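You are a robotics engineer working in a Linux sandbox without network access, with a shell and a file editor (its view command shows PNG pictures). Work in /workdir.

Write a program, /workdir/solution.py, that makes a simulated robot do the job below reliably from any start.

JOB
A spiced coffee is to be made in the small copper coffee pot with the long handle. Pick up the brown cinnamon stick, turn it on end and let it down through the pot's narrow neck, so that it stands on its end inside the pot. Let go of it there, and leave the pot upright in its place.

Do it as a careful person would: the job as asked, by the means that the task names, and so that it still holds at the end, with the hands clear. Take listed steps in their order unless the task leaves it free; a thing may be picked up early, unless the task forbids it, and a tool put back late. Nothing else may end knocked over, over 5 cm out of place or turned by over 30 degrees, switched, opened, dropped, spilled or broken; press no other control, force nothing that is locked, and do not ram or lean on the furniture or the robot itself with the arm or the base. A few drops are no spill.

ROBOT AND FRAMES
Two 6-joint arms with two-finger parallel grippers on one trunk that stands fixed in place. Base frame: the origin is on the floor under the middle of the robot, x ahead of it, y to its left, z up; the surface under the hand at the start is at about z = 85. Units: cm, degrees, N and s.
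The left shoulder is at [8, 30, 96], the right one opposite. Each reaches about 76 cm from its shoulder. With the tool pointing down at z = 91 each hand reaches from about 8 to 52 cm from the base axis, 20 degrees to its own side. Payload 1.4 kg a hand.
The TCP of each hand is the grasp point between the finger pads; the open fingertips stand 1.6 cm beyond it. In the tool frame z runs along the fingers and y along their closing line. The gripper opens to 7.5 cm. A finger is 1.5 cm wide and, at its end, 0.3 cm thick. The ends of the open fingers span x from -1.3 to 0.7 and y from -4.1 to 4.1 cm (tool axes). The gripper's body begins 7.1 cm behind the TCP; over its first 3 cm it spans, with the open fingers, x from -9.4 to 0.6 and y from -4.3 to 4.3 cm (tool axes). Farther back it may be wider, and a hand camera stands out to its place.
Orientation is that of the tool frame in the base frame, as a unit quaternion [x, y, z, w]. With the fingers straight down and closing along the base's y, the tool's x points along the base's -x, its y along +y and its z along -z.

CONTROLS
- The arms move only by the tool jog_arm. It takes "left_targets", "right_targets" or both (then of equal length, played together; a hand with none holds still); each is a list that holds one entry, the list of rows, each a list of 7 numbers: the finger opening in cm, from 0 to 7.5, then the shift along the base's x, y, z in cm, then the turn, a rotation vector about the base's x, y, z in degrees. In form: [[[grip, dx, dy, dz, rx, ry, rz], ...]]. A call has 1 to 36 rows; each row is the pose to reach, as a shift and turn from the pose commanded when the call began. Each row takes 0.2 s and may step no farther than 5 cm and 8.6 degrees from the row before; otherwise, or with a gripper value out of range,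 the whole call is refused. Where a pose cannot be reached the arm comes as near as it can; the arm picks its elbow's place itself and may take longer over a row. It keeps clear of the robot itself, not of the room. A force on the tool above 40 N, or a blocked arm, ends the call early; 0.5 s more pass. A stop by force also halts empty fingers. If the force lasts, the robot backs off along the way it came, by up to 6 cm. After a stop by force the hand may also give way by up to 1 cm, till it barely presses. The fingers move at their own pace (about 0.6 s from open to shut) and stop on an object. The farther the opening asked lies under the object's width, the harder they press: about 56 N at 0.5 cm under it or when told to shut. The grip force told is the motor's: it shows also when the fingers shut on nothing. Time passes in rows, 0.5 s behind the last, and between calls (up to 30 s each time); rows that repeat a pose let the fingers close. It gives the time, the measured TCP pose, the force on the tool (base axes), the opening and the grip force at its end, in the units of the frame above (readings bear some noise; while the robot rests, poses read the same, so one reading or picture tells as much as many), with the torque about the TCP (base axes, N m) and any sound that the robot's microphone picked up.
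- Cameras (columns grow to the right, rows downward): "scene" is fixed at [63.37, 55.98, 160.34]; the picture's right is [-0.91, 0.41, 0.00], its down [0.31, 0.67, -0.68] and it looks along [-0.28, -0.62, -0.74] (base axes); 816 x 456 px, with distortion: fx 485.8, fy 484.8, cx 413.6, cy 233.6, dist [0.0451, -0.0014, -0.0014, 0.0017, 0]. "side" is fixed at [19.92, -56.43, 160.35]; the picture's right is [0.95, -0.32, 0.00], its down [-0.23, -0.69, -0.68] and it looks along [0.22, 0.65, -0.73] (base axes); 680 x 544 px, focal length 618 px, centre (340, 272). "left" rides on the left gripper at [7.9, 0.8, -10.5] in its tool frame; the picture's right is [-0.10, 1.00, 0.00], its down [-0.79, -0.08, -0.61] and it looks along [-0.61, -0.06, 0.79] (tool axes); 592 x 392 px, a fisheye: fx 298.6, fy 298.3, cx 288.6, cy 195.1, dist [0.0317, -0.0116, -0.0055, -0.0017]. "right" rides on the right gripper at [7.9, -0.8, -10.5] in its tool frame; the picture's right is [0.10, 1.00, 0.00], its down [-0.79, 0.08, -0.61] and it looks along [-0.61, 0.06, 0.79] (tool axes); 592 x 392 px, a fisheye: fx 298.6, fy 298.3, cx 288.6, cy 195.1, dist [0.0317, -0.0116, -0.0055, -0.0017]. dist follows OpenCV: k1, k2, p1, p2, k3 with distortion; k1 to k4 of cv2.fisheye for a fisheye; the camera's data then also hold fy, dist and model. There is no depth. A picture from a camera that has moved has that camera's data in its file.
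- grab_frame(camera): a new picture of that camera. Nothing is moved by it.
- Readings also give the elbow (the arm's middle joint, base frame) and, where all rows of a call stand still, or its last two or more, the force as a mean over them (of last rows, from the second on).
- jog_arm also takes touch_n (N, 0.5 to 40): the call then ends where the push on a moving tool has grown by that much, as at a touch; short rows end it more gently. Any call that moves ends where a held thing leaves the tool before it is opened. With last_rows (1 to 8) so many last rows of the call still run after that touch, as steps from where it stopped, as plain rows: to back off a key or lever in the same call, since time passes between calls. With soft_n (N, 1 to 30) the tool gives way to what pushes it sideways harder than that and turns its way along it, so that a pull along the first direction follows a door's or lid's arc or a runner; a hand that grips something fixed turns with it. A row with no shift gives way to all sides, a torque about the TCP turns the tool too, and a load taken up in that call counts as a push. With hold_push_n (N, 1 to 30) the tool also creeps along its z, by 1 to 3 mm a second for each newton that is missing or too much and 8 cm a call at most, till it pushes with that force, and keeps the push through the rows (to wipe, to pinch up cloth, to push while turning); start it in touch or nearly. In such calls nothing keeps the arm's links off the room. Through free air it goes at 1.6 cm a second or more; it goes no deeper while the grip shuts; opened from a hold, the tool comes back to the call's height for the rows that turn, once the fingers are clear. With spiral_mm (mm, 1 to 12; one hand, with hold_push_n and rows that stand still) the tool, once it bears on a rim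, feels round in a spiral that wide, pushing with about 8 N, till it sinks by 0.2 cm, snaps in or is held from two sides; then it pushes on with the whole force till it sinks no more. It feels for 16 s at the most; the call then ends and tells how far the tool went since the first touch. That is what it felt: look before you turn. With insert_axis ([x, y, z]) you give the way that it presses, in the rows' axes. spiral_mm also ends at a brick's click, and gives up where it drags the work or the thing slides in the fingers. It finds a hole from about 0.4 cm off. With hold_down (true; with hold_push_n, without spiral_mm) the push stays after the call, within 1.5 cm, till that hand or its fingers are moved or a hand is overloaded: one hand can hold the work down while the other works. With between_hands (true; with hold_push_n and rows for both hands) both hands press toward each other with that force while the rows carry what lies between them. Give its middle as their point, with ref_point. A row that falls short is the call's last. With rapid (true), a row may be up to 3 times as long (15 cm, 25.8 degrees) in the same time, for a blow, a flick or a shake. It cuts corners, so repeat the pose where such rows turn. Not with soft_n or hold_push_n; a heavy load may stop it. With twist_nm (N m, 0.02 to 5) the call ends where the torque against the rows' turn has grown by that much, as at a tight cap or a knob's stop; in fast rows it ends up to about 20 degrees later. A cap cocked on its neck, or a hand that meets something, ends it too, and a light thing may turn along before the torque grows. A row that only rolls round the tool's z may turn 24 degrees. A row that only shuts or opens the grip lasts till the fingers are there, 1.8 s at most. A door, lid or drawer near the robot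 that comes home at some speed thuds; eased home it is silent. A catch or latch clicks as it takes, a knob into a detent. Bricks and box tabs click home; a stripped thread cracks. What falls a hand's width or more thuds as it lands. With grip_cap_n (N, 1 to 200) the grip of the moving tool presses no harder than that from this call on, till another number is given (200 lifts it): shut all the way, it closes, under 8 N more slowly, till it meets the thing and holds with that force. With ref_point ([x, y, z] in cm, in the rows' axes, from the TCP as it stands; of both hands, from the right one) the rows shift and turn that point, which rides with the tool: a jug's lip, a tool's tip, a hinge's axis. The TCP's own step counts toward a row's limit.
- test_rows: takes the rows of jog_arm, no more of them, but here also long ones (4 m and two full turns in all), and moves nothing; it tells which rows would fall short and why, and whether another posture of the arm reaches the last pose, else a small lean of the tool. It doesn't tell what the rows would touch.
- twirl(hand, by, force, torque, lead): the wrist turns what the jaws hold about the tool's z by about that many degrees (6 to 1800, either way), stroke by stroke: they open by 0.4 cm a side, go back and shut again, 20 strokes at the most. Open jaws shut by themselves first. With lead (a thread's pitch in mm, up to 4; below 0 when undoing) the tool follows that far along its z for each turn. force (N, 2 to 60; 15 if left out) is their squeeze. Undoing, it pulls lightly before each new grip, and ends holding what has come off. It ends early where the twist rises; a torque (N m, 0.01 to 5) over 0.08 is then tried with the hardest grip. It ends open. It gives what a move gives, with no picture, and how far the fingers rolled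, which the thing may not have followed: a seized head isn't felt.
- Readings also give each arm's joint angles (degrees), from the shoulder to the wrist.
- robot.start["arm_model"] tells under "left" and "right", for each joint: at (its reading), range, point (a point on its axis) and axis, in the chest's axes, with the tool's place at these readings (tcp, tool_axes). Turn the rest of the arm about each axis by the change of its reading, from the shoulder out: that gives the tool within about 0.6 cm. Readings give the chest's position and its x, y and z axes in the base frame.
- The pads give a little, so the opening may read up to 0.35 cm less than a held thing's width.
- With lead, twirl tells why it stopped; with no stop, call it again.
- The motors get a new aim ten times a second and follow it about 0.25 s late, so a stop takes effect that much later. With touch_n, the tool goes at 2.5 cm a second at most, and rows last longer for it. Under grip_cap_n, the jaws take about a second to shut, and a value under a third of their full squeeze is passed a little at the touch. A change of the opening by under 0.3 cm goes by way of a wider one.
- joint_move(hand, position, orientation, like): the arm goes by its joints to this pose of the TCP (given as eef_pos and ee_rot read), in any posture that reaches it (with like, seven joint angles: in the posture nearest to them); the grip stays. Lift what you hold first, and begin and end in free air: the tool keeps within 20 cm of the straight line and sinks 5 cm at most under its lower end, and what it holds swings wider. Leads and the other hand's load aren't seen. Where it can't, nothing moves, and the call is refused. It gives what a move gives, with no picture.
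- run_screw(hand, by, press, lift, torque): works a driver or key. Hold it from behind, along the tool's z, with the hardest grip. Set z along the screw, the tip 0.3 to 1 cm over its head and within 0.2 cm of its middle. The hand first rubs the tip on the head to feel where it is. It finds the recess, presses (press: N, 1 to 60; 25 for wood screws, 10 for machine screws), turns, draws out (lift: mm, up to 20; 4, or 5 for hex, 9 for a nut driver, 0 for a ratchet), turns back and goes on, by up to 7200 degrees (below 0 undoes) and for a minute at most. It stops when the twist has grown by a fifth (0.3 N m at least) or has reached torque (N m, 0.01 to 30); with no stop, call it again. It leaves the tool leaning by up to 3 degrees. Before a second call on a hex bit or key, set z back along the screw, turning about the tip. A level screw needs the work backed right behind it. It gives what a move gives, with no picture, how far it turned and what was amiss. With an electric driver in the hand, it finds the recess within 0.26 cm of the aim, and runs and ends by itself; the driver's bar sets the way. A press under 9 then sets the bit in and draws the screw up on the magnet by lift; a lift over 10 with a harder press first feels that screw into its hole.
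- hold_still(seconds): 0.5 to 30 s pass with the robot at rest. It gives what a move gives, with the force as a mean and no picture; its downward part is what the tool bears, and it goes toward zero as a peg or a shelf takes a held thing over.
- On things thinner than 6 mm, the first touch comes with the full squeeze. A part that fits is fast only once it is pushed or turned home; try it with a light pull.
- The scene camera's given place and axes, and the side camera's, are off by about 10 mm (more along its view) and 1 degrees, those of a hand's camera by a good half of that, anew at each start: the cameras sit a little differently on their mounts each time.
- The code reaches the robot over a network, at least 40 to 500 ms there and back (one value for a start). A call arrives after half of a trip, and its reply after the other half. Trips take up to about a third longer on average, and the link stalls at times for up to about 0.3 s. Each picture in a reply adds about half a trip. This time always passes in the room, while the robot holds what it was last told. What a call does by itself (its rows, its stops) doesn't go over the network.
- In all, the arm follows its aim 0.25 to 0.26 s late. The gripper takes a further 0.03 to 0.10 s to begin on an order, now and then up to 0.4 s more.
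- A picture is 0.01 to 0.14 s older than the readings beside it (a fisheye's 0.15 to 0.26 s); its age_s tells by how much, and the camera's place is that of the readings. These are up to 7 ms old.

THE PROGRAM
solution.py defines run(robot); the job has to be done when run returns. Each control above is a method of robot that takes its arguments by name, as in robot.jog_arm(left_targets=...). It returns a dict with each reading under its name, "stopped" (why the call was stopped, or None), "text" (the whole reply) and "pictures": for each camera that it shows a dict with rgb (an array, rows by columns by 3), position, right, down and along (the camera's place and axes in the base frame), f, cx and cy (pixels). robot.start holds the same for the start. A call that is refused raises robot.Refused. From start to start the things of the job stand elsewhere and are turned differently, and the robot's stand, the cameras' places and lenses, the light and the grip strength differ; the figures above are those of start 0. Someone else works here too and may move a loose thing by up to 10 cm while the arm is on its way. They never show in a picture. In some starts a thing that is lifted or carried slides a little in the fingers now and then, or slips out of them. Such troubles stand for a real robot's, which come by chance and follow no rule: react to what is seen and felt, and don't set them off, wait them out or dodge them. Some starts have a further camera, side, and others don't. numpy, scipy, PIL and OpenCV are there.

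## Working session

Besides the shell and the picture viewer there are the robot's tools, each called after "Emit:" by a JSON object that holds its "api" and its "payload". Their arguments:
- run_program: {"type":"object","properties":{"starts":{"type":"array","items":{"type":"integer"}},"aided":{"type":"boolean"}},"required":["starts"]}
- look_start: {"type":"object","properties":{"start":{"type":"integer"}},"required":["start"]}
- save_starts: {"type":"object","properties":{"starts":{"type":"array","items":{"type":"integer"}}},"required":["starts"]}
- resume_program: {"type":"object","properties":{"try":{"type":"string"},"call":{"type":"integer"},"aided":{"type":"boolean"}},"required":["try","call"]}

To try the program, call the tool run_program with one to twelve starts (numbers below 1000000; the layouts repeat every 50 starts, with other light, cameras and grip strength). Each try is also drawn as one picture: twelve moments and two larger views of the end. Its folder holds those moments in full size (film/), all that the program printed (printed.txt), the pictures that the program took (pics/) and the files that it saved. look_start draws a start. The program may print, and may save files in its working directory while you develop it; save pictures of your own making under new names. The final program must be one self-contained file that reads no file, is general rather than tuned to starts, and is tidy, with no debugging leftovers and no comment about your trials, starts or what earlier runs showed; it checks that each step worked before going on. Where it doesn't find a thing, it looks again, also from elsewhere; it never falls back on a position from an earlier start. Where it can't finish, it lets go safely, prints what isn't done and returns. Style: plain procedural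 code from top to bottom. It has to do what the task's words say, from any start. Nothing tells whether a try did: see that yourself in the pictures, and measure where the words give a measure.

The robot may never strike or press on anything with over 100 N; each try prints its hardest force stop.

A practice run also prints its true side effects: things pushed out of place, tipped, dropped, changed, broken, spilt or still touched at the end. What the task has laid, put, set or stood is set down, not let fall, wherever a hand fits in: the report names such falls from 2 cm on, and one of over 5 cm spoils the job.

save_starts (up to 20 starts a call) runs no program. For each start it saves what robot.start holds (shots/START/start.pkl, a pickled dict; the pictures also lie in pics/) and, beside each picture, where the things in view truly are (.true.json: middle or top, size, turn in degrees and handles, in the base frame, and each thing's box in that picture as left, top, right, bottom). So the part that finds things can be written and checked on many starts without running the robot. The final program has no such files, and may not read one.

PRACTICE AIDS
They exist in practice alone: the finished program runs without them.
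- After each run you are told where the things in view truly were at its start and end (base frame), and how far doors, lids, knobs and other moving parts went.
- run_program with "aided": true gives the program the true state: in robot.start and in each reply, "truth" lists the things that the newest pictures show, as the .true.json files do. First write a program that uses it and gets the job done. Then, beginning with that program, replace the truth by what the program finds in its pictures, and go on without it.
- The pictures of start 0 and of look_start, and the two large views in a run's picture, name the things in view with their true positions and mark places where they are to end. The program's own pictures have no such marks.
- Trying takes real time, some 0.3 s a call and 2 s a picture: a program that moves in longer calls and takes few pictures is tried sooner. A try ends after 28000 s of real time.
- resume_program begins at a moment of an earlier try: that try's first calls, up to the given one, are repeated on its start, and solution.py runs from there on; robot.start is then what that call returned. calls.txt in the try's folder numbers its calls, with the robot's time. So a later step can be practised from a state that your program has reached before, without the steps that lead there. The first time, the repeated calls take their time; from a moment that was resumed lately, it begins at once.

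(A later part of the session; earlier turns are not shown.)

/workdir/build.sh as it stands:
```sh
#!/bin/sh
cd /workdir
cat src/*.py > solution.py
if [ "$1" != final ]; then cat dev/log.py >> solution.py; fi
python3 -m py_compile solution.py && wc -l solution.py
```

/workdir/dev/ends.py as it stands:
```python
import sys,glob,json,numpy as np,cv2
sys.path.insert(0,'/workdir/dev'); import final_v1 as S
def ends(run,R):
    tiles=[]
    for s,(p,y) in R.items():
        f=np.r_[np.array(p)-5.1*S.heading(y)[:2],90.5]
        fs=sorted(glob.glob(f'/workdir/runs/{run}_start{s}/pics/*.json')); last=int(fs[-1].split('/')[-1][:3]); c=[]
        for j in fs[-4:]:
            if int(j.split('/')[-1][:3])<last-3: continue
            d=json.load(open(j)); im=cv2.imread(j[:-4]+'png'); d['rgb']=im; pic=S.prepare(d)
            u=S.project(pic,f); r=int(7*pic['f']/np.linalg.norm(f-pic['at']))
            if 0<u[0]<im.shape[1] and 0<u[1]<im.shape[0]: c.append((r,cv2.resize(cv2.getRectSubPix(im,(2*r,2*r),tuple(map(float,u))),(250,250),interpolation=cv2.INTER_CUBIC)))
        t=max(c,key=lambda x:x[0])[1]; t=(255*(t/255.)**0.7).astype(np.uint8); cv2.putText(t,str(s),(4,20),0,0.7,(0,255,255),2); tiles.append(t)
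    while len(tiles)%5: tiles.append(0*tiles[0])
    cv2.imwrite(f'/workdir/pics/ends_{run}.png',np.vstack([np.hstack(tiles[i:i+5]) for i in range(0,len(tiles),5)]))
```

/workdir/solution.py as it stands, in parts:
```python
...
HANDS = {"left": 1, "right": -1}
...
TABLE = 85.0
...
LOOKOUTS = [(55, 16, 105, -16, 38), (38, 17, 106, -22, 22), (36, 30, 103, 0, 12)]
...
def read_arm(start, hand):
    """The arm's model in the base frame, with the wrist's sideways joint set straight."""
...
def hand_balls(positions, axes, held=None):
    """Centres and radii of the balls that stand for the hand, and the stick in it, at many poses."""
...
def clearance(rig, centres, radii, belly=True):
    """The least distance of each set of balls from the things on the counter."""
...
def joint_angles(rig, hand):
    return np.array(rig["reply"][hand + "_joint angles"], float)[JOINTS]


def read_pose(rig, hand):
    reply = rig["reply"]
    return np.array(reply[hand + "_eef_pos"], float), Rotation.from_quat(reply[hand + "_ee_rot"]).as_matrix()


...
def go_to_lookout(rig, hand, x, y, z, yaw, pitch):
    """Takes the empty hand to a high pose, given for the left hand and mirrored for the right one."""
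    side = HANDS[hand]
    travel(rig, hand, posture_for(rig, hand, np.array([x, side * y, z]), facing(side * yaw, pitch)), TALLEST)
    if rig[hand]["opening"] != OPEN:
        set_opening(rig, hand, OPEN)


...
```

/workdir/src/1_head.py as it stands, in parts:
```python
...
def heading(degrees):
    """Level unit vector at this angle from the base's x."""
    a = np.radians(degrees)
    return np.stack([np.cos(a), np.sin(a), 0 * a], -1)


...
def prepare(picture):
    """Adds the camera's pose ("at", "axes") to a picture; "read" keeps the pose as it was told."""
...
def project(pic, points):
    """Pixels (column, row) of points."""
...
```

Emit:
{"api": "run_program", "payload": {"starts": [40,41,42,43,44,45,46,47,48,49], "aided": false}}

```text
start 40: the program ran to its end; ended at 166 s after 74 calls; force stops 0; side effects: none; picture: runs/027_start40/film.png
truly, at the start (base frame, cm): cinnamon stick middle [43.2, 15.6, 85.6], turned -87.0 degrees; copper coffee pot middle [40.3, -28.6, 90.4], turned -105.0 degrees; crockery cupboard left drawer middle [58.1, -34.7, 72.1], slid to 0.0 (shut 0.0, open 35.9); coffee cup middle [64.2, -17.0, 87.5], turned -180.0 degrees; spirit burner middle [68.2, -37.0, 89.7], turned -90.0 degrees; wick snuffer middle [66.5, -45.1, 86.2], turned 10.0 degrees; brass mortar middle [67.0, 30.0, 89.6], turned -180.0 degrees; cutlery chest top drawer middle [57.5, 13.3, 72.0], slid to 0.0 (shut 0.0, open 35.9); brass pestle middle [69.7, 11.0, 86.7], turned -90.0 degrees; nut cracker middle [68.0, 55.0, 88.4], turned -90.0 degrees; brass weight middle [80.0, -3.0, 87.9], turned -90.0 degrees; cutlery chest second drawer middle [57.4, 13.3, 56.2], slid to 0.0 (shut 0.0, open 35.9); crockery cupboard right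 drawer middle [58.1, -66.5, 72.1], slid to 0.0 (shut 0.0, open 35.9); orange half middle [90.1, -38.0, 87.6], turned 180.0 degrees; brass weight middle [80.0, 19.0, 86.3], turned -90.0 degrees; garlic clove middle [83.0, 33.1, 86.1], turned 180.0 degrees
truly, at the end (base frame, cm): cinnamon stick middle [41.4, -22.8, 89.1], turned -91.0 degrees; copper coffee pot middle [40.4, -28.6, 90.4], turned -103.0 degrees; brass mortar middle [67.0, 30.0, 89.6], turned -180.0 degrees; coffee cup middle [64.2, -17.0, 87.5], turned -180.0 degrees; wick snuffer middle [66.5, -45.1, 86.2], turned 10.0 degrees; spirit burner middle [68.2, -37.0, 89.7], turned -90.0 degrees
truly, parts that move: crockery cupboard left drawer slides from 0 (shut) to 359 (open) mm: 0 at the start, 0 to 0 on the way, 0 at the end; cutlery chest top drawer slides from 0 (shut) to 359 (open) mm: 0 at the start, 0 to 0 on the way, 0 at the end; cutlery chest second drawer slides from 0 (shut) to 359 (open) mm: 0 at the start, 0 to 0 on the way, 0 at the end; crockery cupboard right drawer slides from 0 (shut) to 359 (open) mm: 0 at the start, 0 to 0 on the way, 0 at the end; cracker lever turns from -80 (shut) to 0 (open) degrees: -80 at the start, -80 to -80 on the way, -80 at the end; press ram slides from 0 (shut) to 93 (open) mm: 0 at the start, 0 to 0 on the way, 0 at the end; left balance pan turns from -9 (shut) to 9 (open) degrees: 0 at the start, 0 to 0 on the way, 0 at the end; right balance pan turns from -9 (shut) to 9 (open) degrees: 0 at the start, 0 to 0 on the way, 0 at the end
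The cinnamon stick stands in the pot.

start 41: the program ran to its end; ended at 148 s after 74 calls; force stops 0; side effects: none; picture: runs/027_start41/film.png
truly, at the start (base frame, cm): cinnamon stick middle [58.1, 4.3, 85.6], turned 87.0 degrees; copper coffee pot middle [52.5, -20.9, 90.4], turned -18.0 degrees; coffee cup middle [69.2, -22.0, 87.5], turned -180.0 degrees; brass mortar middle [72.0, 25.0, 89.6], turned -180.0 degrees; spirit burner middle [73.2, -42.0, 89.7], turned -90.0 degrees; wick snuffer middle [71.5, -50.1, 86.2], turned 10.0 degrees; nut cracker middle [73.0, 50.0, 88.4], turned -90.0 degrees; brass pestle middle [74.7, 6.0, 86.7], turned -90.0 degrees; vegetable cupboard right drawer middle [63.1, 56.3, 61.6], slid to 0.0 (shut 0.0, open 35.9)
truly, at the end (base frame, cm): cinnamon stick middle [48.2, -18.4, 89.2], turned 62.0 degrees; copper coffee pot middle [52.4, -20.8, 90.4], turned -17.0 degrees
truly, parts that move: vegetable cupboard right drawer slides from 0 (shut) to 359 (open) mm: 0 at the start, 0 to 0 on the way, 0 at the end; cracker lever turns from -80 (shut) to 0 (open) degrees: -80 at the start, -80 to -80 on the way, -80 at the end; cutlery chest top drawer slides from 0 (shut) to 359 (open) mm: 0 at the start, 0 to 0 on the way, 0 at the end; left balance pan turns from -9 (shut) to 9 (open) degrees: 0 at the start, 0 to 0 on the way, 0 at the end; cutlery chest second drawer slides from 0 (shut) to 359 (open) mm: 0 at the start, 0 to 0 on the way, 0 at the end; crockery cupboard left drawer slides from 0 (shut) to 359 (open) mm: 0 at the start, 0 to 0 on the way, 0 at the end
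The cinnamon stick stands in the pot.

start 42: the program ran to its end; ended at 174 s after 74 calls; force stops 0; side effects: none; picture: runs/027_start42/film.png
truly, at the start (base frame, cm): cinnamon stick middle [67.7, 14.7, 85.6], turned -66.0 degrees; copper coffee pot middle [53.2, -1.4, 90.4], turned 94.0 degrees; crockery cupboard left drawer middle [68.1, -29.7, 72.1], slid to 0.0 (shut 0.0, open 35.9); cutlery chest top drawer middle [67.5, 18.3, 72.0], slid to 0.0 (shut 0.0, open 35.9); wick snuffer middle [76.5, -40.1, 86.2], turned 10.0 degrees; brass mortar middle [77.0, 35.0, 89.6], turned -180.0 degrees; spirit burner middle [78.2, -32.0, 89.7], turned -90.0 degrees; coffee cup middle [74.2, -12.0, 87.5], turned -180.0 degrees; brass pestle middle [79.7, 16.0, 86.7], turned -90.0 degrees; cutlery chest second drawer middle [67.4, 18.3, 56.2], slid to 0.0 (shut 0.0, open 35.9)
truly, at the end (base frame, cm): cinnamon stick middle [54.3, -7.4, 89.2], turned 142.0 degrees; copper coffee pot middle [53.2, -1.4, 90.4], turned 94.0 degrees
truly, parts that move: crockery cupboard left drawer slides from 0 (shut) to 359 (open) mm: 0 at the start, 0 to 0 on the way, 0 at the end; cutlery chest top drawer slides from 0 (shut) to 359 (open) mm: 0 at the start, 0 to 0 on the way, 0 at the end; cutlery chest second drawer slides from 0 (shut) to 359 (open) mm: 0 at the start, 0 to 0 on the way, 0 at the end; left balance pan turns from -9 (shut) to 9 (open) degrees: 0 at the start, 0 to 0 on the way, 0 at the end
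The cinnamon stick stands in the pot.

start 43: the program ran to its end; ended at 140 s after 71 calls; force stops 0; side effects: none; picture: runs/027_start43/film.png
truly, at the start (base frame, cm): cinnamon stick middle [42.2, 4.4, 85.6], turned -16.0 degrees; copper coffee pot middle [47.2, -18.2, 90.4], turned -5.0 degrees; brass mortar middle [72.0, 30.0, 89.6], turned -180.0 degrees; coffee cup middle [69.2, -17.0, 87.5], turned -180.0 degrees; wick snuffer middle [71.5, -45.1, 86.2], turned 10.0 degrees; spirit burner middle [73.2, -37.0, 89.7], turned -90.0 degrees; brass pestle middle [74.7, 11.0, 86.7], turned -90.0 degrees; nut cracker middle [73.0, 55.0, 88.4], turned -90.0 degrees; cutlery chest second drawer middle [62.4, 13.3, 56.2], slid to 0.0 (shut 0.0, open 35.9)
truly, at the end (base frame, cm): cinnamon stick middle [42.2, -17.6, 89.4], turned 121.0 degrees; copper coffee pot middle [47.2, -18.2, 90.4], turned -6.0 degrees
truly, parts that move: cutlery chest second drawer slides from 0 (shut) to 359 (open) mm: 0 at the start, 0 to 0 on the way, 0 at the end; cutlery chest top drawer slides from 0 (shut) to 359 (open) mm: 0 at the start, 0 to 0 on the way, 0 at the end; crockery cupboard left drawer slides from 0 (shut) to 359 (open) mm: 0 at the start, 0 to 0 on the way, 0 at the end
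The cinnamon stick stands in the pot.

start 44: the program ran to its end; ended at 138 s after 68 calls; force stops 0; side effects: none; picture: runs/027_start44/film.png
truly, at the start (base frame, cm): cinnamon stick middle [46.5, 2.8, 85.6], turned -34.0 degrees; copper coffee pot middle [44.0, -20.9, 90.4], turned -77.0 degrees; brass mortar middle [72.0, 30.0, 89.6], turned -180.0 degrees; cutlery chest top drawer middle [62.5, 13.3, 72.0], slid to 0.0 (shut 0.0, open 35.9); crockery cupboard left drawer middle [63.1, -34.7, 72.1], slid to 0.0 (shut 0.0, open 35.9); brass pestle middle [74.7, 11.0, 86.7], turned -90.0 degrees; coffee cup middle [69.2, -17.0, 87.5], turned -180.0 degrees; wick snuffer middle [71.5, -45.1, 86.2], turned 10.0 degrees; nut cracker middle [73.0, 55.0, 88.4], turned -90.0 degrees; cutlery chest second drawer middle [62.4, 13.3, 56.2], slid to 0.0 (shut 0.0, open 35.9); spirit burner middle [73.2, -37.0, 89.7], turned -90.0 degrees
truly, at the end (base frame, cm): cinnamon stick middle [43.3, -14.8, 89.3], turned -110.0 degrees; copper coffee pot middle [44.0, -20.9, 90.4], turned -77.0 degrees
truly, parts that move: cutlery chest top drawer slides from 0 (shut) to 359 (open) mm: 0 at the start, 0 to 0 on the way, 0 at the end; crockery cupboard left drawer slides from 0 (shut) to 359 (open) mm: 0 at the start, 0 to 0 on the way, 0 at the end; cutlery chest second drawer slides from 0 (shut) to 359 (open) mm: 0 at the start, 0 to 0 on the way, 0 at the end
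The cinnamon stick stands in the pot.

start 45: the program ran to its end; ended at 157 s after 79 calls; force stops 0; side effects: none; picture: runs/027_start45/film.png
truly, at the start (base frame, cm): cinnamon stick middle [49.0, 1.6, 85.6], turned -112.0 degrees; copper coffee pot middle [44.6, -28.8, 90.4], turned -90.0 degrees; brass mortar middle [72.0, 25.0, 89.6], turned -180.0 degrees; cutlery chest top drawer middle [62.5, 8.3, 72.0], slid to 0.0 (shut 0.0, open 35.9); crockery cupboard left drawer middle [63.1, -39.7, 72.1], slid to 0.0 (shut 0.0, open 35.9); nut cracker middle [73.0, 50.0, 88.4], turned -90.0 degrees; coffee cup middle [69.2, -22.0, 87.5], turned -180.0 degrees; brass pestle middle [74.7, 6.0, 86.7], turned -90.0 degrees; wick snuffer middle [71.5, -50.1, 86.2], turned 10.0 degrees; spirit burner middle [73.2, -42.0, 89.7], turned -90.0 degrees; vegetable cupboard right drawer middle [63.1, 56.3, 61.6], slid to 0.0 (shut 0.0, open 35.9)
truly, at the end (base frame, cm): cinnamon stick middle [44.4, -22.7, 89.2], turned -87.0 degrees; copper coffee pot middle [44.5, -28.8, 90.4], turned -90.0 degrees
truly, parts that move: cutlery chest top drawer slides from 0 (shut) to 359 (open) mm: 0 at the start, 0 to 0 on the way, 0 at the end; crockery cupboard left drawer slides from 0 (shut) to 359 (open) mm: 0 at the start, 0 to 0 on the way, 0 at the end; vegetable cupboard right drawer slides from 0 (shut) to 359 (open) mm: 0 at the start, 0 to 0 on the way, 0 at the end; cracker lever turns from -80 (shut) to 0 (open) degrees: -80 at the start, -80 to -80 on the way, -80 at the end; cutlery chest second drawer slides from 0 (shut) to 359 (open) mm: 0 at the start, 0 to 0 on the way, 0 at the end
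The cinnamon stick stands in the pot.

start 46: the program ran to its end; ended at 287 s after 120 calls; force stops 0; side effects: none; picture: runs/027_start46/film.png
truly, at the start (base frame, cm): cinnamon stick middle [51.6, 13.6, 85.6], turned 109.0 degrees; copper coffee pot middle [49.7, -16.9, 90.4], turned 93.0 degrees; brass mortar middle [72.0, 30.0, 89.6], turned -180.0 degrees; coffee cup middle [69.2, -17.0, 87.5], turned -180.0 degrees; wick snuffer middle [71.5, -45.1, 86.2], turned 10.0 degrees; spirit burner middle [73.2, -37.0, 89.7], turned -90.0 degrees; brass pestle middle [74.7, 11.0, 86.7], turned -90.0 degrees; nut cracker middle [73.0, 55.0, 88.4], turned -90.0 degrees; cutlery chest second drawer middle [62.4, 13.3, 56.2], slid to 0.0 (shut 0.0, open 35.9)
truly, at the end (base frame, cm): cinnamon stick middle [49.8, -21.8, 89.4], turned -128.0 degrees; copper coffee pot middle [49.8, -16.9, 90.4], turned 90.0 degrees
truly, parts that move: cutlery chest second drawer slides from 0 (shut) to 359 (open) mm: 0 at the start, 0 to 0 on the way, 0 at the end; cutlery chest top drawer slides from 0 (shut) to 359 (open) mm: 0 at the start, 0 to 0 on the way, 0 at the end; crockery cupboard left drawer slides from 0 (shut) to 359 (open) mm: 0 at the start, 0 to 0 on the way, 0 at the end
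The cinnamon stick stands in the pot.

start 47: the program ran to its end; ended at 239 s after 116 calls; force stops 0; side effects: none; picture: runs/027_start47/film.png
truly, at the start (base frame, cm): cinnamon stick middle [52.9, -4.4, 85.6], turned -143.0 degrees; copper coffee pot middle [55.3, -21.9, 90.4], turned -118.0 degrees; brass mortar middle [72.0, 30.0, 89.6], turned -180.0 degrees; coffee cup middle [69.2, -17.0, 87.5], turned -180.0 degrees; wick snuffer middle [71.5, -45.1, 86.2], turned 10.0 degrees; spirit burner middle [73.2, -37.0, 89.7], turned -90.0 degrees; brass pestle middle [74.7, 11.0, 86.7], turned -90.0 degrees; nut cracker middle [73.0, 55.0, 88.4], turned -90.0 degrees; cutlery chest second drawer middle [62.4, 13.3, 56.2], slid to 0.0 (shut 0.0, open 35.9)
truly, at the end (base frame, cm): cinnamon stick middle [62.9, -11.0, 89.3], turned 18.0 degrees; copper coffee pot middle [60.5, -16.7, 90.4], turned -107.0 degrees
truly, parts that move: cutlery chest second drawer slides from 0 (shut) to 359 (open) mm: 0 at the start, 0 to 0 on the way, 0 at the end; cutlery chest top drawer slides from 0 (shut) to 359 (open) mm: 0 at the start, 0 to 0 on the way, 0 at the end; crockery cupboard left drawer slides from 0 (shut) to 359 (open) mm: 0 at the start, 0 to 0 on the way, 0 at the end; right balance pan turns from -9 (shut) to 9 (open) degrees: 0 at the start, 0 to 0 on the way, 0 at the end; balance beam turns from -7 (shut) to 7 (open) degrees: 0 at the start, 0 to 0 on the way, 0 at the end
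The cinnamon stick stands in the pot.

start 48: the program ran to its end; ended at 275 s after 112 calls; force stops 0; side effects: none; picture: runs/027_start48/film.png
truly, at the start (base frame, cm): cinnamon stick middle [47.9, 19.4, 85.6], turned 131.0 degrees; copper coffee pot middle [44.3, -0.8, 90.4], turned 173.0 degrees; brass mortar middle [72.0, 30.0, 89.6], turned -180.0 degrees; coffee cup middle [69.2, -17.0, 87.5], turned -180.0 degrees; wick snuffer middle [71.5, -45.1, 86.2], turned 10.0 degrees; spirit burner middle [73.2, -37.0, 89.7], turned -90.0 degrees; brass pestle middle [74.7, 11.0, 86.7], turned -90.0 degrees; nut cracker middle [73.0, 55.0, 88.4], turned -90.0 degrees; cutlery chest second drawer middle [62.4, 13.3, 56.2], slid to 0.0 (shut 0.0, open 35.9)
truly, at the end (base frame, cm): cinnamon stick middle [50.4, -1.9, 89.2], turned -28.0 degrees; copper coffee pot middle [44.3, -0.8, 90.4], turned 173.0 degrees
truly, parts that move: cutlery chest second drawer slides from 0 (shut) to 359 (open) mm: 0 at the start, 0 to 0 on the way, 0 at the end; crockery cupboard left drawer slides from 0 (shut) to 359 (open) mm: 0 at the start, 0 to 0 on the way, 0 at the end; cutlery chest top drawer slides from 0 (shut) to 359 (open) mm: 0 at the start, 0 to 0 on the way, 0 at the end
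The cinnamon stick stands in the pot.

start 49: the program ran to its end; ended at 235 s after 116 calls; force stops 0; side effects: none; picture: runs/027_start49/film.png
truly, at the start (base frame, cm): cinnamon stick middle [63.7, 4.7, 85.6], turned 63.0 degrees; copper coffee pot middle [51.8, -20.3, 90.4], turned -98.0 degrees; coffee cup middle [74.2, -32.0, 87.5], turned -180.0 degrees; crockery cupboard left drawer middle [68.1, -49.7, 72.1], slid to 0.0 (shut 0.0, open 35.9); nut cracker middle [78.0, 40.0, 88.4], turned -90.0 degrees; brass mortar middle [77.0, 15.0, 89.6], turned -180.0 degrees; vegetable cupboard right drawer middle [68.1, 46.3, 61.6], slid to 0.0 (shut 0.0, open 35.9); cutlery chest top drawer middle [67.5, -1.7, 72.0], slid to 0.0 (shut 0.0, open 35.9); spirit burner middle [78.2, -52.0, 89.7], turned -90.0 degrees; cracker lever middle [78.0, 49.1, 101.8], turned to -80.0 degrees (shut -80.0, open 0.0)
truly, at the end (base frame, cm): cinnamon stick middle [53.3, -15.9, 89.2], turned 134.0 degrees; copper coffee pot middle [51.8, -20.3, 90.4], turned -98.0 degrees
truly, parts that move: crockery cupboard left drawer slides from 0 (shut) to 359 (open) mm: 0 at the start, 0 to 0 on the way, 0 at the end; vegetable cupboard right drawer slides from 0 (shut) to 359 (open) mm: 0 at the start, 0 to 0 on the way, 0 at the end; cutlery chest top drawer slides from 0 (shut) to 359 (open) mm: 0 at the start, 0 to 0 on the way, 0 at the end; cracker lever turns from -80 (shut) to 0 (open) degrees: -80 at the start, -80 to -80 on the way, -80 at the end; left balance pan turns from -9 (shut) to 9 (open) degrees: 0 at the start, 0 to 0 on the way, 0 at the end; cutlery chest second drawer slides from 0 (shut) to 359 (open) mm: 0 at the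 start, 0 to 0 on the way, 0 at the end
The cinnamon stick stands in the pot.
```

```bash
cd /workdir && python3 - <<'E'
exec(open('/workdir/dev/ends.py').read())
R={40:([40.3,-28.6],[41.4,-22.8,89.1],[40.4,-28.6],-103),41:([52.5,-20.9],[48.2,-18.4,89.2],[52.4,-20.8],-17),42:([53.2,-1.4],[54.3,-7.4,89.2],[53.2,-1.4],94),43:([47.2,-18.2],[42.2,-17.6,89.4],[47.2,-18.2],-6),44:([44,-20.9],[43.3,-14.8,89.3],[44,-20.9],-77),45:([44.6,-28.8],[44.4,-22.7,89.2],[44.5,-28.8],-90),46:([49.7,-16.9],[49.8,-21.8,89.4],[49.8,-16.9],90),47:([55.3,-21.9],[62.9,-11,89.3],[60.5,-16.7],-107),48:([44.3,-.8],[50.4,-1.9,89.2],[44.3,-.8],173),49:([51.8,-20.3],[53.3,-15.9,89.2],[51.8,-20.3],-98)}
for s,(p0,st,p,y) in R.items():
    f=np.array(p)-5.1*S.heading(y)[:2]
    print(s,'stick off axis %.1f'%np.hypot(*(st[:2]-f)),'z',st[2],'pot moved %.1f'%np.hypot(*np.subtract(p,p0)))
ends('027',{s:v[2:] for s,v in R.items()})
tiles=[]
cams=[c for c in ('side','scene') if glob.glob(f'/workdir/runs/027_start47/pics/*{c}.json')]
for cam in cams:
  for j in sorted(glob.glob(f'/workdir/runs/027_start47/pics/*{cam}.json')):
    d=json.load(open(j)); im=cv2.imread(j[:-4]+'png'); d['rgb']=im; pic=S.prepare(d); u=S.project(pic,np.array([60,-15,89.]))
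    t=cv2.resize(cv2.getRectSubPix(im,(220,220),tuple(map(float,u))),(250,250)); cv2.putText(t,j.split('/')[-1][:-5],(4,20),0,0.6,(0,255,255),2); tiles.append(t)
while len(tiles)%5: tiles.append(0*tiles[0])
cv2.imwrite('/workdir/pics/s47.png',np.vstack([np.hstack(tiles[i:i+5]) for i in range(0,len(tiles),5)]))
E
```

```text
40 stick off axis 0.8 z 89.1 pot moved 0.1
41 stick off axis 1.1 z 89.2 pot moved 0.1
42 stick off axis 1.2 z 89.2 pot moved 0.0
43 stick off axis 0.1 z 89.4 pot moved 0.0
44 stick off axis 1.2 z 89.3 pot moved 0.0
45 stick off axis 1.0 z 89.2 pot moved 0.1
46 stick off axis 0.2 z 89.4 pot moved 0.1
47 stick off axis 1.2 z 89.3 pot moved 7.4
48 stick off axis 1.1 z 89.2 pot moved 0.0
49 stick off axis 1.0 z 89.2 pot moved 0.0
```

View /workdir/pics/ends_027.png

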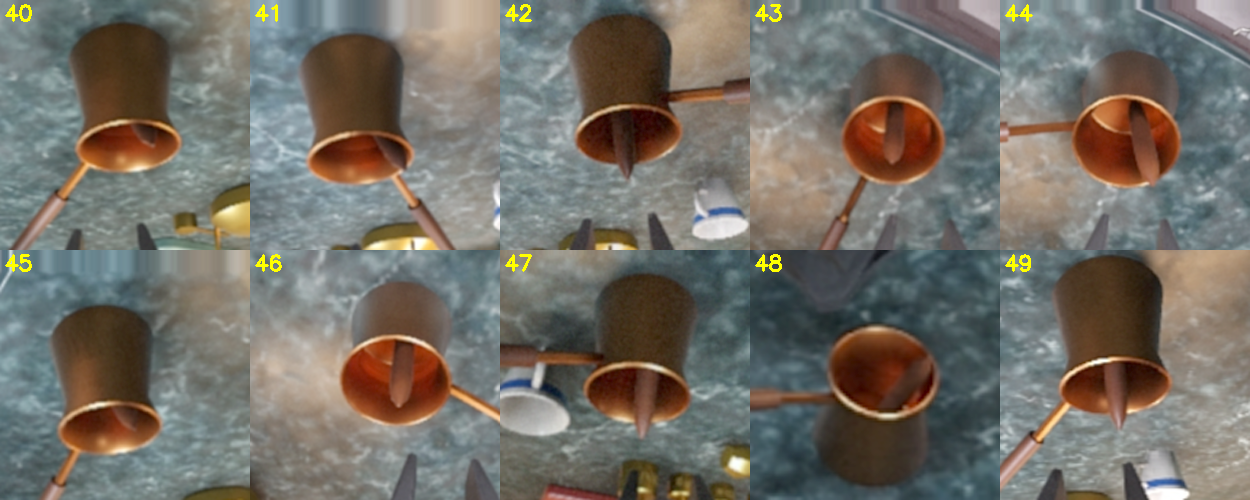

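View /workdir/pics/s47.png

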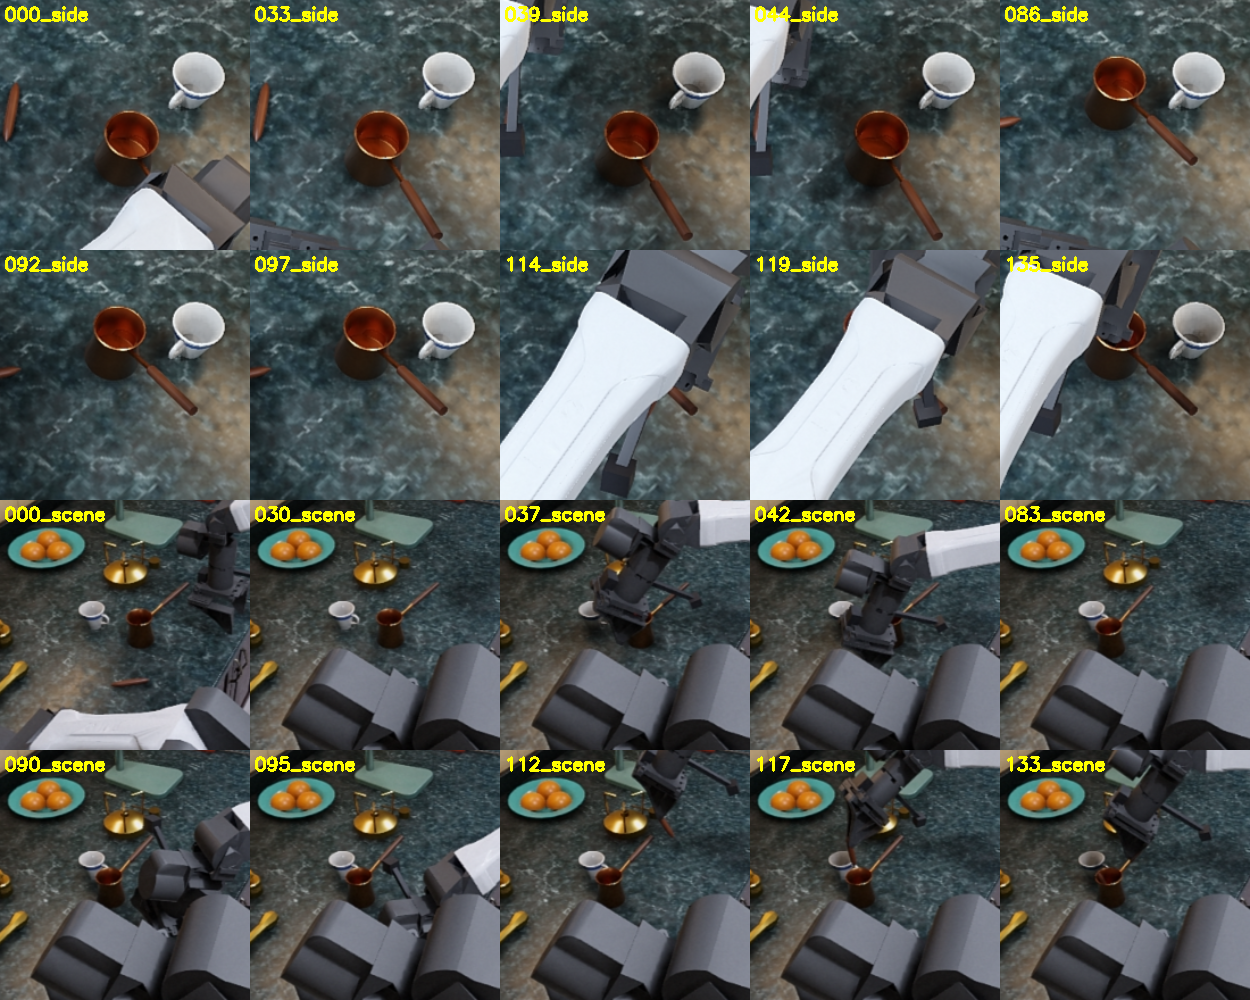

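View /workdir/runs/027_start47/film.png

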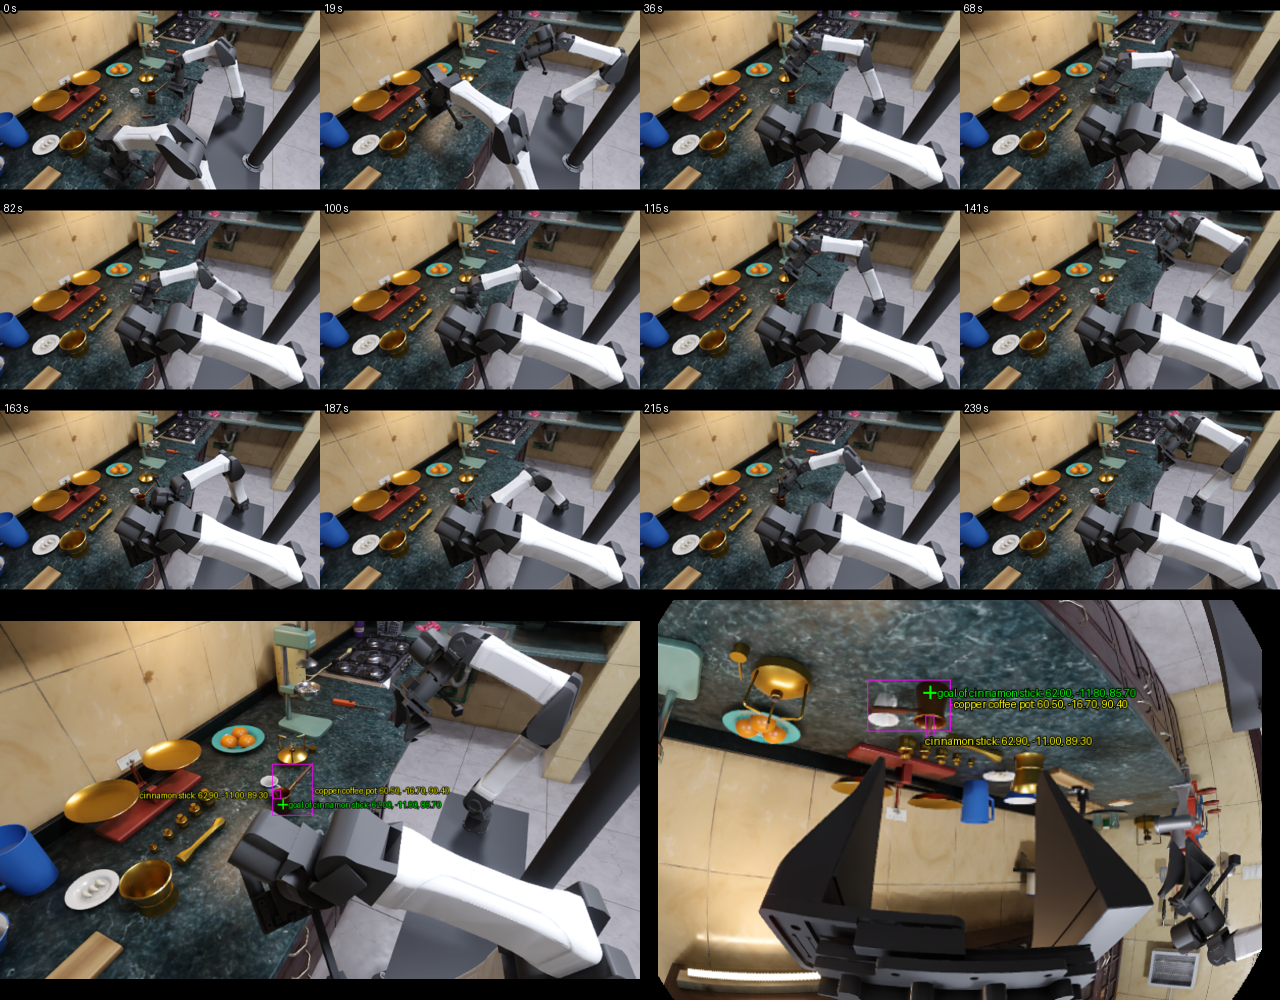

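```bash
cd /workdir && sed -n 36,56p runs/027_start47/calls.txt | tr '\n' ';'; ls runs/027_start47/pics/*.png | sed 's/.*\///' | tr '\n' ' '; python3 - <<'E'
import sys,glob,json,numpy as np,cv2
sys.path.insert(0,'/workdir/dev'); import final_v2 as S
fs=[f for f in sorted(glob.glob('/workdir/runs/027_start47/pics/*right.json')) if 44<=int(f.split('/')[-1][:3])<=72][:4]
T=[]
for j in fs:
    d=json.load(open(j)); im=cv2.imread(j[:-4]+'png'); d['rgb']=im; pic=S.prepare(d); im=(255*(im/255.)**.7).astype(np.uint8)
    for p,y,c in (([55.3,-21.9],-118,(0,255,0)),([60.5,-16.7],-107,(255,0,255))):
        u=S.project(pic,np.r_[np.array(p)-5.1*S.heading(y)[:2],88]); cv2.circle(im,tuple(map(int,u)),6,c,2)
    cv2.putText(im,j.split('/')[-1],(4,380),0,0.7,(0,255,255),2); T.append(im)
cv2.imwrite('/workdir/pics/s47b.png',np.vstack([np.hstack(T[:2]),np.hstack(T[2:])]))
E
```

```text
36 74.2 s grab_frame;37 78.4 s jog_arm;38 78.5 s grab_frame;39 81.7 s jog_arm;40 84.6 s jog_arm;41 86.2 s jog_arm;42 88.4 s jog_arm;43 92.7 s jog_arm;44 92.8 s grab_frame;45 94.9 s jog_arm;46 98.3 s jog_arm;47 99.9 s jog_arm;48 101.7 s jog_arm;49 104.2 s jog_arm;50 109.0 s jog_arm;51 113.2 s jog_arm;52 115.3 s jog_arm;53 115.4 s grab_frame;54 118.7 s jog_arm;55 118.8 s grab_frame;56 121.9 s jog_arm;000_left.png 000_right.png 000_scene.png 000_side.png 008_left.png 011_left.png 013_left.png 016_left.png 020_right.png 023_right.png 025_right.png 028_right.png 030_scene.png 031_right.png 032_left.png 033_side.png 036_right.png 037_scene.png 038_left.png 039_side.png 041_right.png 042_scene.png 043_left.png 044_side.png 046_right.png 054_right.png 067_right.png 069_right.png 072_right.png 076_left.png 078_left.png 080_left.png 083_scene.png 084_right.png 085_left.png 086_side.png 089_right.png 090_scene.png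 091_left.png 092_side.png 094_right.png 095_scene.png 096_left.png 097_side.png 099_right.png 111_right.png 112_scene.png 113_left.png 114_side.png 116_right.png 117_scene.png 118_left.png 119_side.png 123_right.png 132_right.png 133_scene.png 134_left.png 135_side.png 
```

View /workdir/pics/s47b.png

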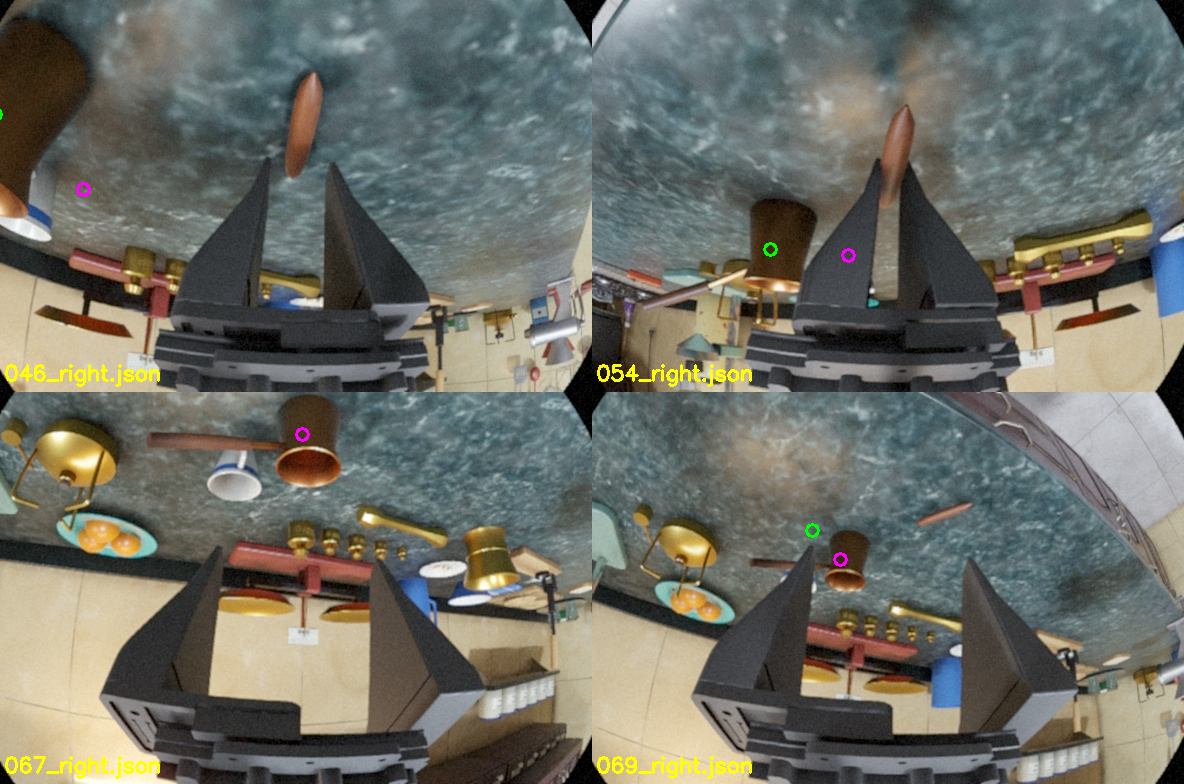

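```bash
cd /workdir && cp dev/final_v2.py solution.py && python3 - <<'E' >> solution.py
import pickle,glob,json,numpy as np
st=pickle.load(open(sorted(glob.glob('/workdir/shots/*/start.pkl'))[0],'rb'))
print('_MODEL =',json.dumps(st['arm_model'],default=lambda a:np.asarray(a).tolist()).replace('null','None').replace('true','True').replace('false','False'))
print('''
def _show(rig):
    tr = rig["robot"].grab_frame(camera="scene")["truth"]
    for t in (tr["things"] if isinstance(tr, dict) else tr):
        if t["name"] == "copper coffee pot":
            rig["pot"] = {"foot": np.r_[t["centre"][:2], TABLE] - 5.1 * heading(t["yaw"]), "handle": t["yaw"]}
            p, a = read_pose(rig, "right")
            print("pot", t["centre"], "tilt", t["tilt"], "tcp", p.round(), "gap %.1f" % clearance(rig, *hand_balls(p[None], a[None]))[0])
_jog = jog
def jog(rig, hand, path, **o):
    for i in range(0, len(path), 2):
        _jog(rig, hand, path[i:i + 2], **o); _show(rig)
def run(robot):
    rig = {"robot": robot, "reply": robot.start, "room": np.full((2, 2, 2), 99.)}
    for hand in HANDS:
        rig[hand] = dict(read_arm(dict(robot.start, arm_model=robot.start.get("arm_model", _MODEL)), hand), aim=joint_angles(rig, hand), opening=2.8, shift=np.zeros(3), twist=np.eye(3), shunned=[])
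    _show(rig)
    go_to_lookout(rig, "right", *LOOKOUTS[0])
''')
E
python3 -m py_compile solution.py
```

```text
(no output)
```

Emit:
{"api": "resume_program", "payload": {"try": "027_start47", "call": 50, "aided": true}}

```text
start 47: the program ran to its end; ended at 127 s after 21 calls; force stops 0; side effects: none; picture: runs/028_start47/film.png
truly, at the start (base frame, cm): cinnamon stick middle [52.9, -4.4, 85.6], turned -143.0 degrees; copper coffee pot middle [55.3, -21.9, 90.4], turned -118.0 degrees; brass mortar middle [72.0, 30.0, 89.6], turned -180.0 degrees; coffee cup middle [69.2, -17.0, 87.5], turned -180.0 degrees; wick snuffer middle [71.5, -45.1, 86.2], turned 10.0 degrees; spirit burner middle [73.2, -37.0, 89.7], turned -90.0 degrees; brass pestle middle [74.7, 11.0, 86.7], turned -90.0 degrees; nut cracker middle [73.0, 55.0, 88.4], turned -90.0 degrees; cutlery chest second drawer middle [62.4, 13.3, 56.2], slid to 0.0 (shut 0.0, open 35.9)
truly, at the end (base frame, cm): cinnamon stick middle [49.5, -3.9, 85.6], turned 150.0 degrees; copper coffee pot middle [60.5, -16.7, 90.4], turned -107.0 degrees; coffee cup middle [69.2, -17.0, 87.5], turned -180.0 degrees; spirit burner middle [73.2, -37.0, 89.7], turned -90.0 degrees; brass weight middle [85.0, -3.0, 87.9], turned -90.0 degrees; brass pestle middle [74.7, 11.0, 86.7], turned -90.0 degrees; wick snuffer middle [71.5, -45.1, 86.2], turned 10.0 degrees; brass weight middle [85.0, 2.5, 87.1], turned -90.0 degrees; brass weight middle [85.0, 8.0, 87.1], turned -90.0 degrees
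truly, parts that move: cutlery chest second drawer slides from 0 (shut) to 359 (open) mm: 0 at the start, 0 to 0 on the way, 0 at the end
pot [55.3, -21.9, 90.4] tilt 0 tcp [50. -3. 92.] gap 10.0
pot [55.3, -21.9, 90.4] tilt 0 tcp [50. -3. 96.] gap 11.3
pot [55.3, -21.9, 90.4] tilt 0 tcp [50. -3. 99.] gap 12.6
pot [55.3, -21.9, 90.4] tilt 0 tcp [ 51.  -4. 100.] gap 12.1
pot [55.3, -21.9, 90.4] tilt 0 tcp [ 52.  -7. 101.] gap 10.5
pot [60.5, -16.7, 90.4] tilt 0 tcp [ 53. -10. 102.] gap 10.3
pot [60.5, -16.7, 90.4] tilt 0 tcp [ 54. -14. 104.] gap 10.2
pot [60.5, -16.7, 90.4] tilt 0 tcp [ 55. -16. 105.] gap 10.2
pot [60.5, -16.7, 90.4] tilt 0 tcp [ 55. -16. 105.] gap 10.3
pot [60.5, -16.7, 90.4] tilt 0 tcp [ 55. -16. 105.] gap 10.3
pot [60.5, -16.7, 90.4] tilt 0 tcp [ 55. -16. 105.] gap 10.3
```

```bash
cd /workdir && ./build.sh final && md5sum solution.py dev/final_v2.py runs/027_start47/solution.py
```

```text
1178 solution.py
513e1f5a72be66e4e98ef06054720ed8  solution.py
513e1f5a72be66e4e98ef06054720ed8  dev/final_v2.py
513e1f5a72be66e4e98ef06054720ed8  runs/027_start47/solution.py
```

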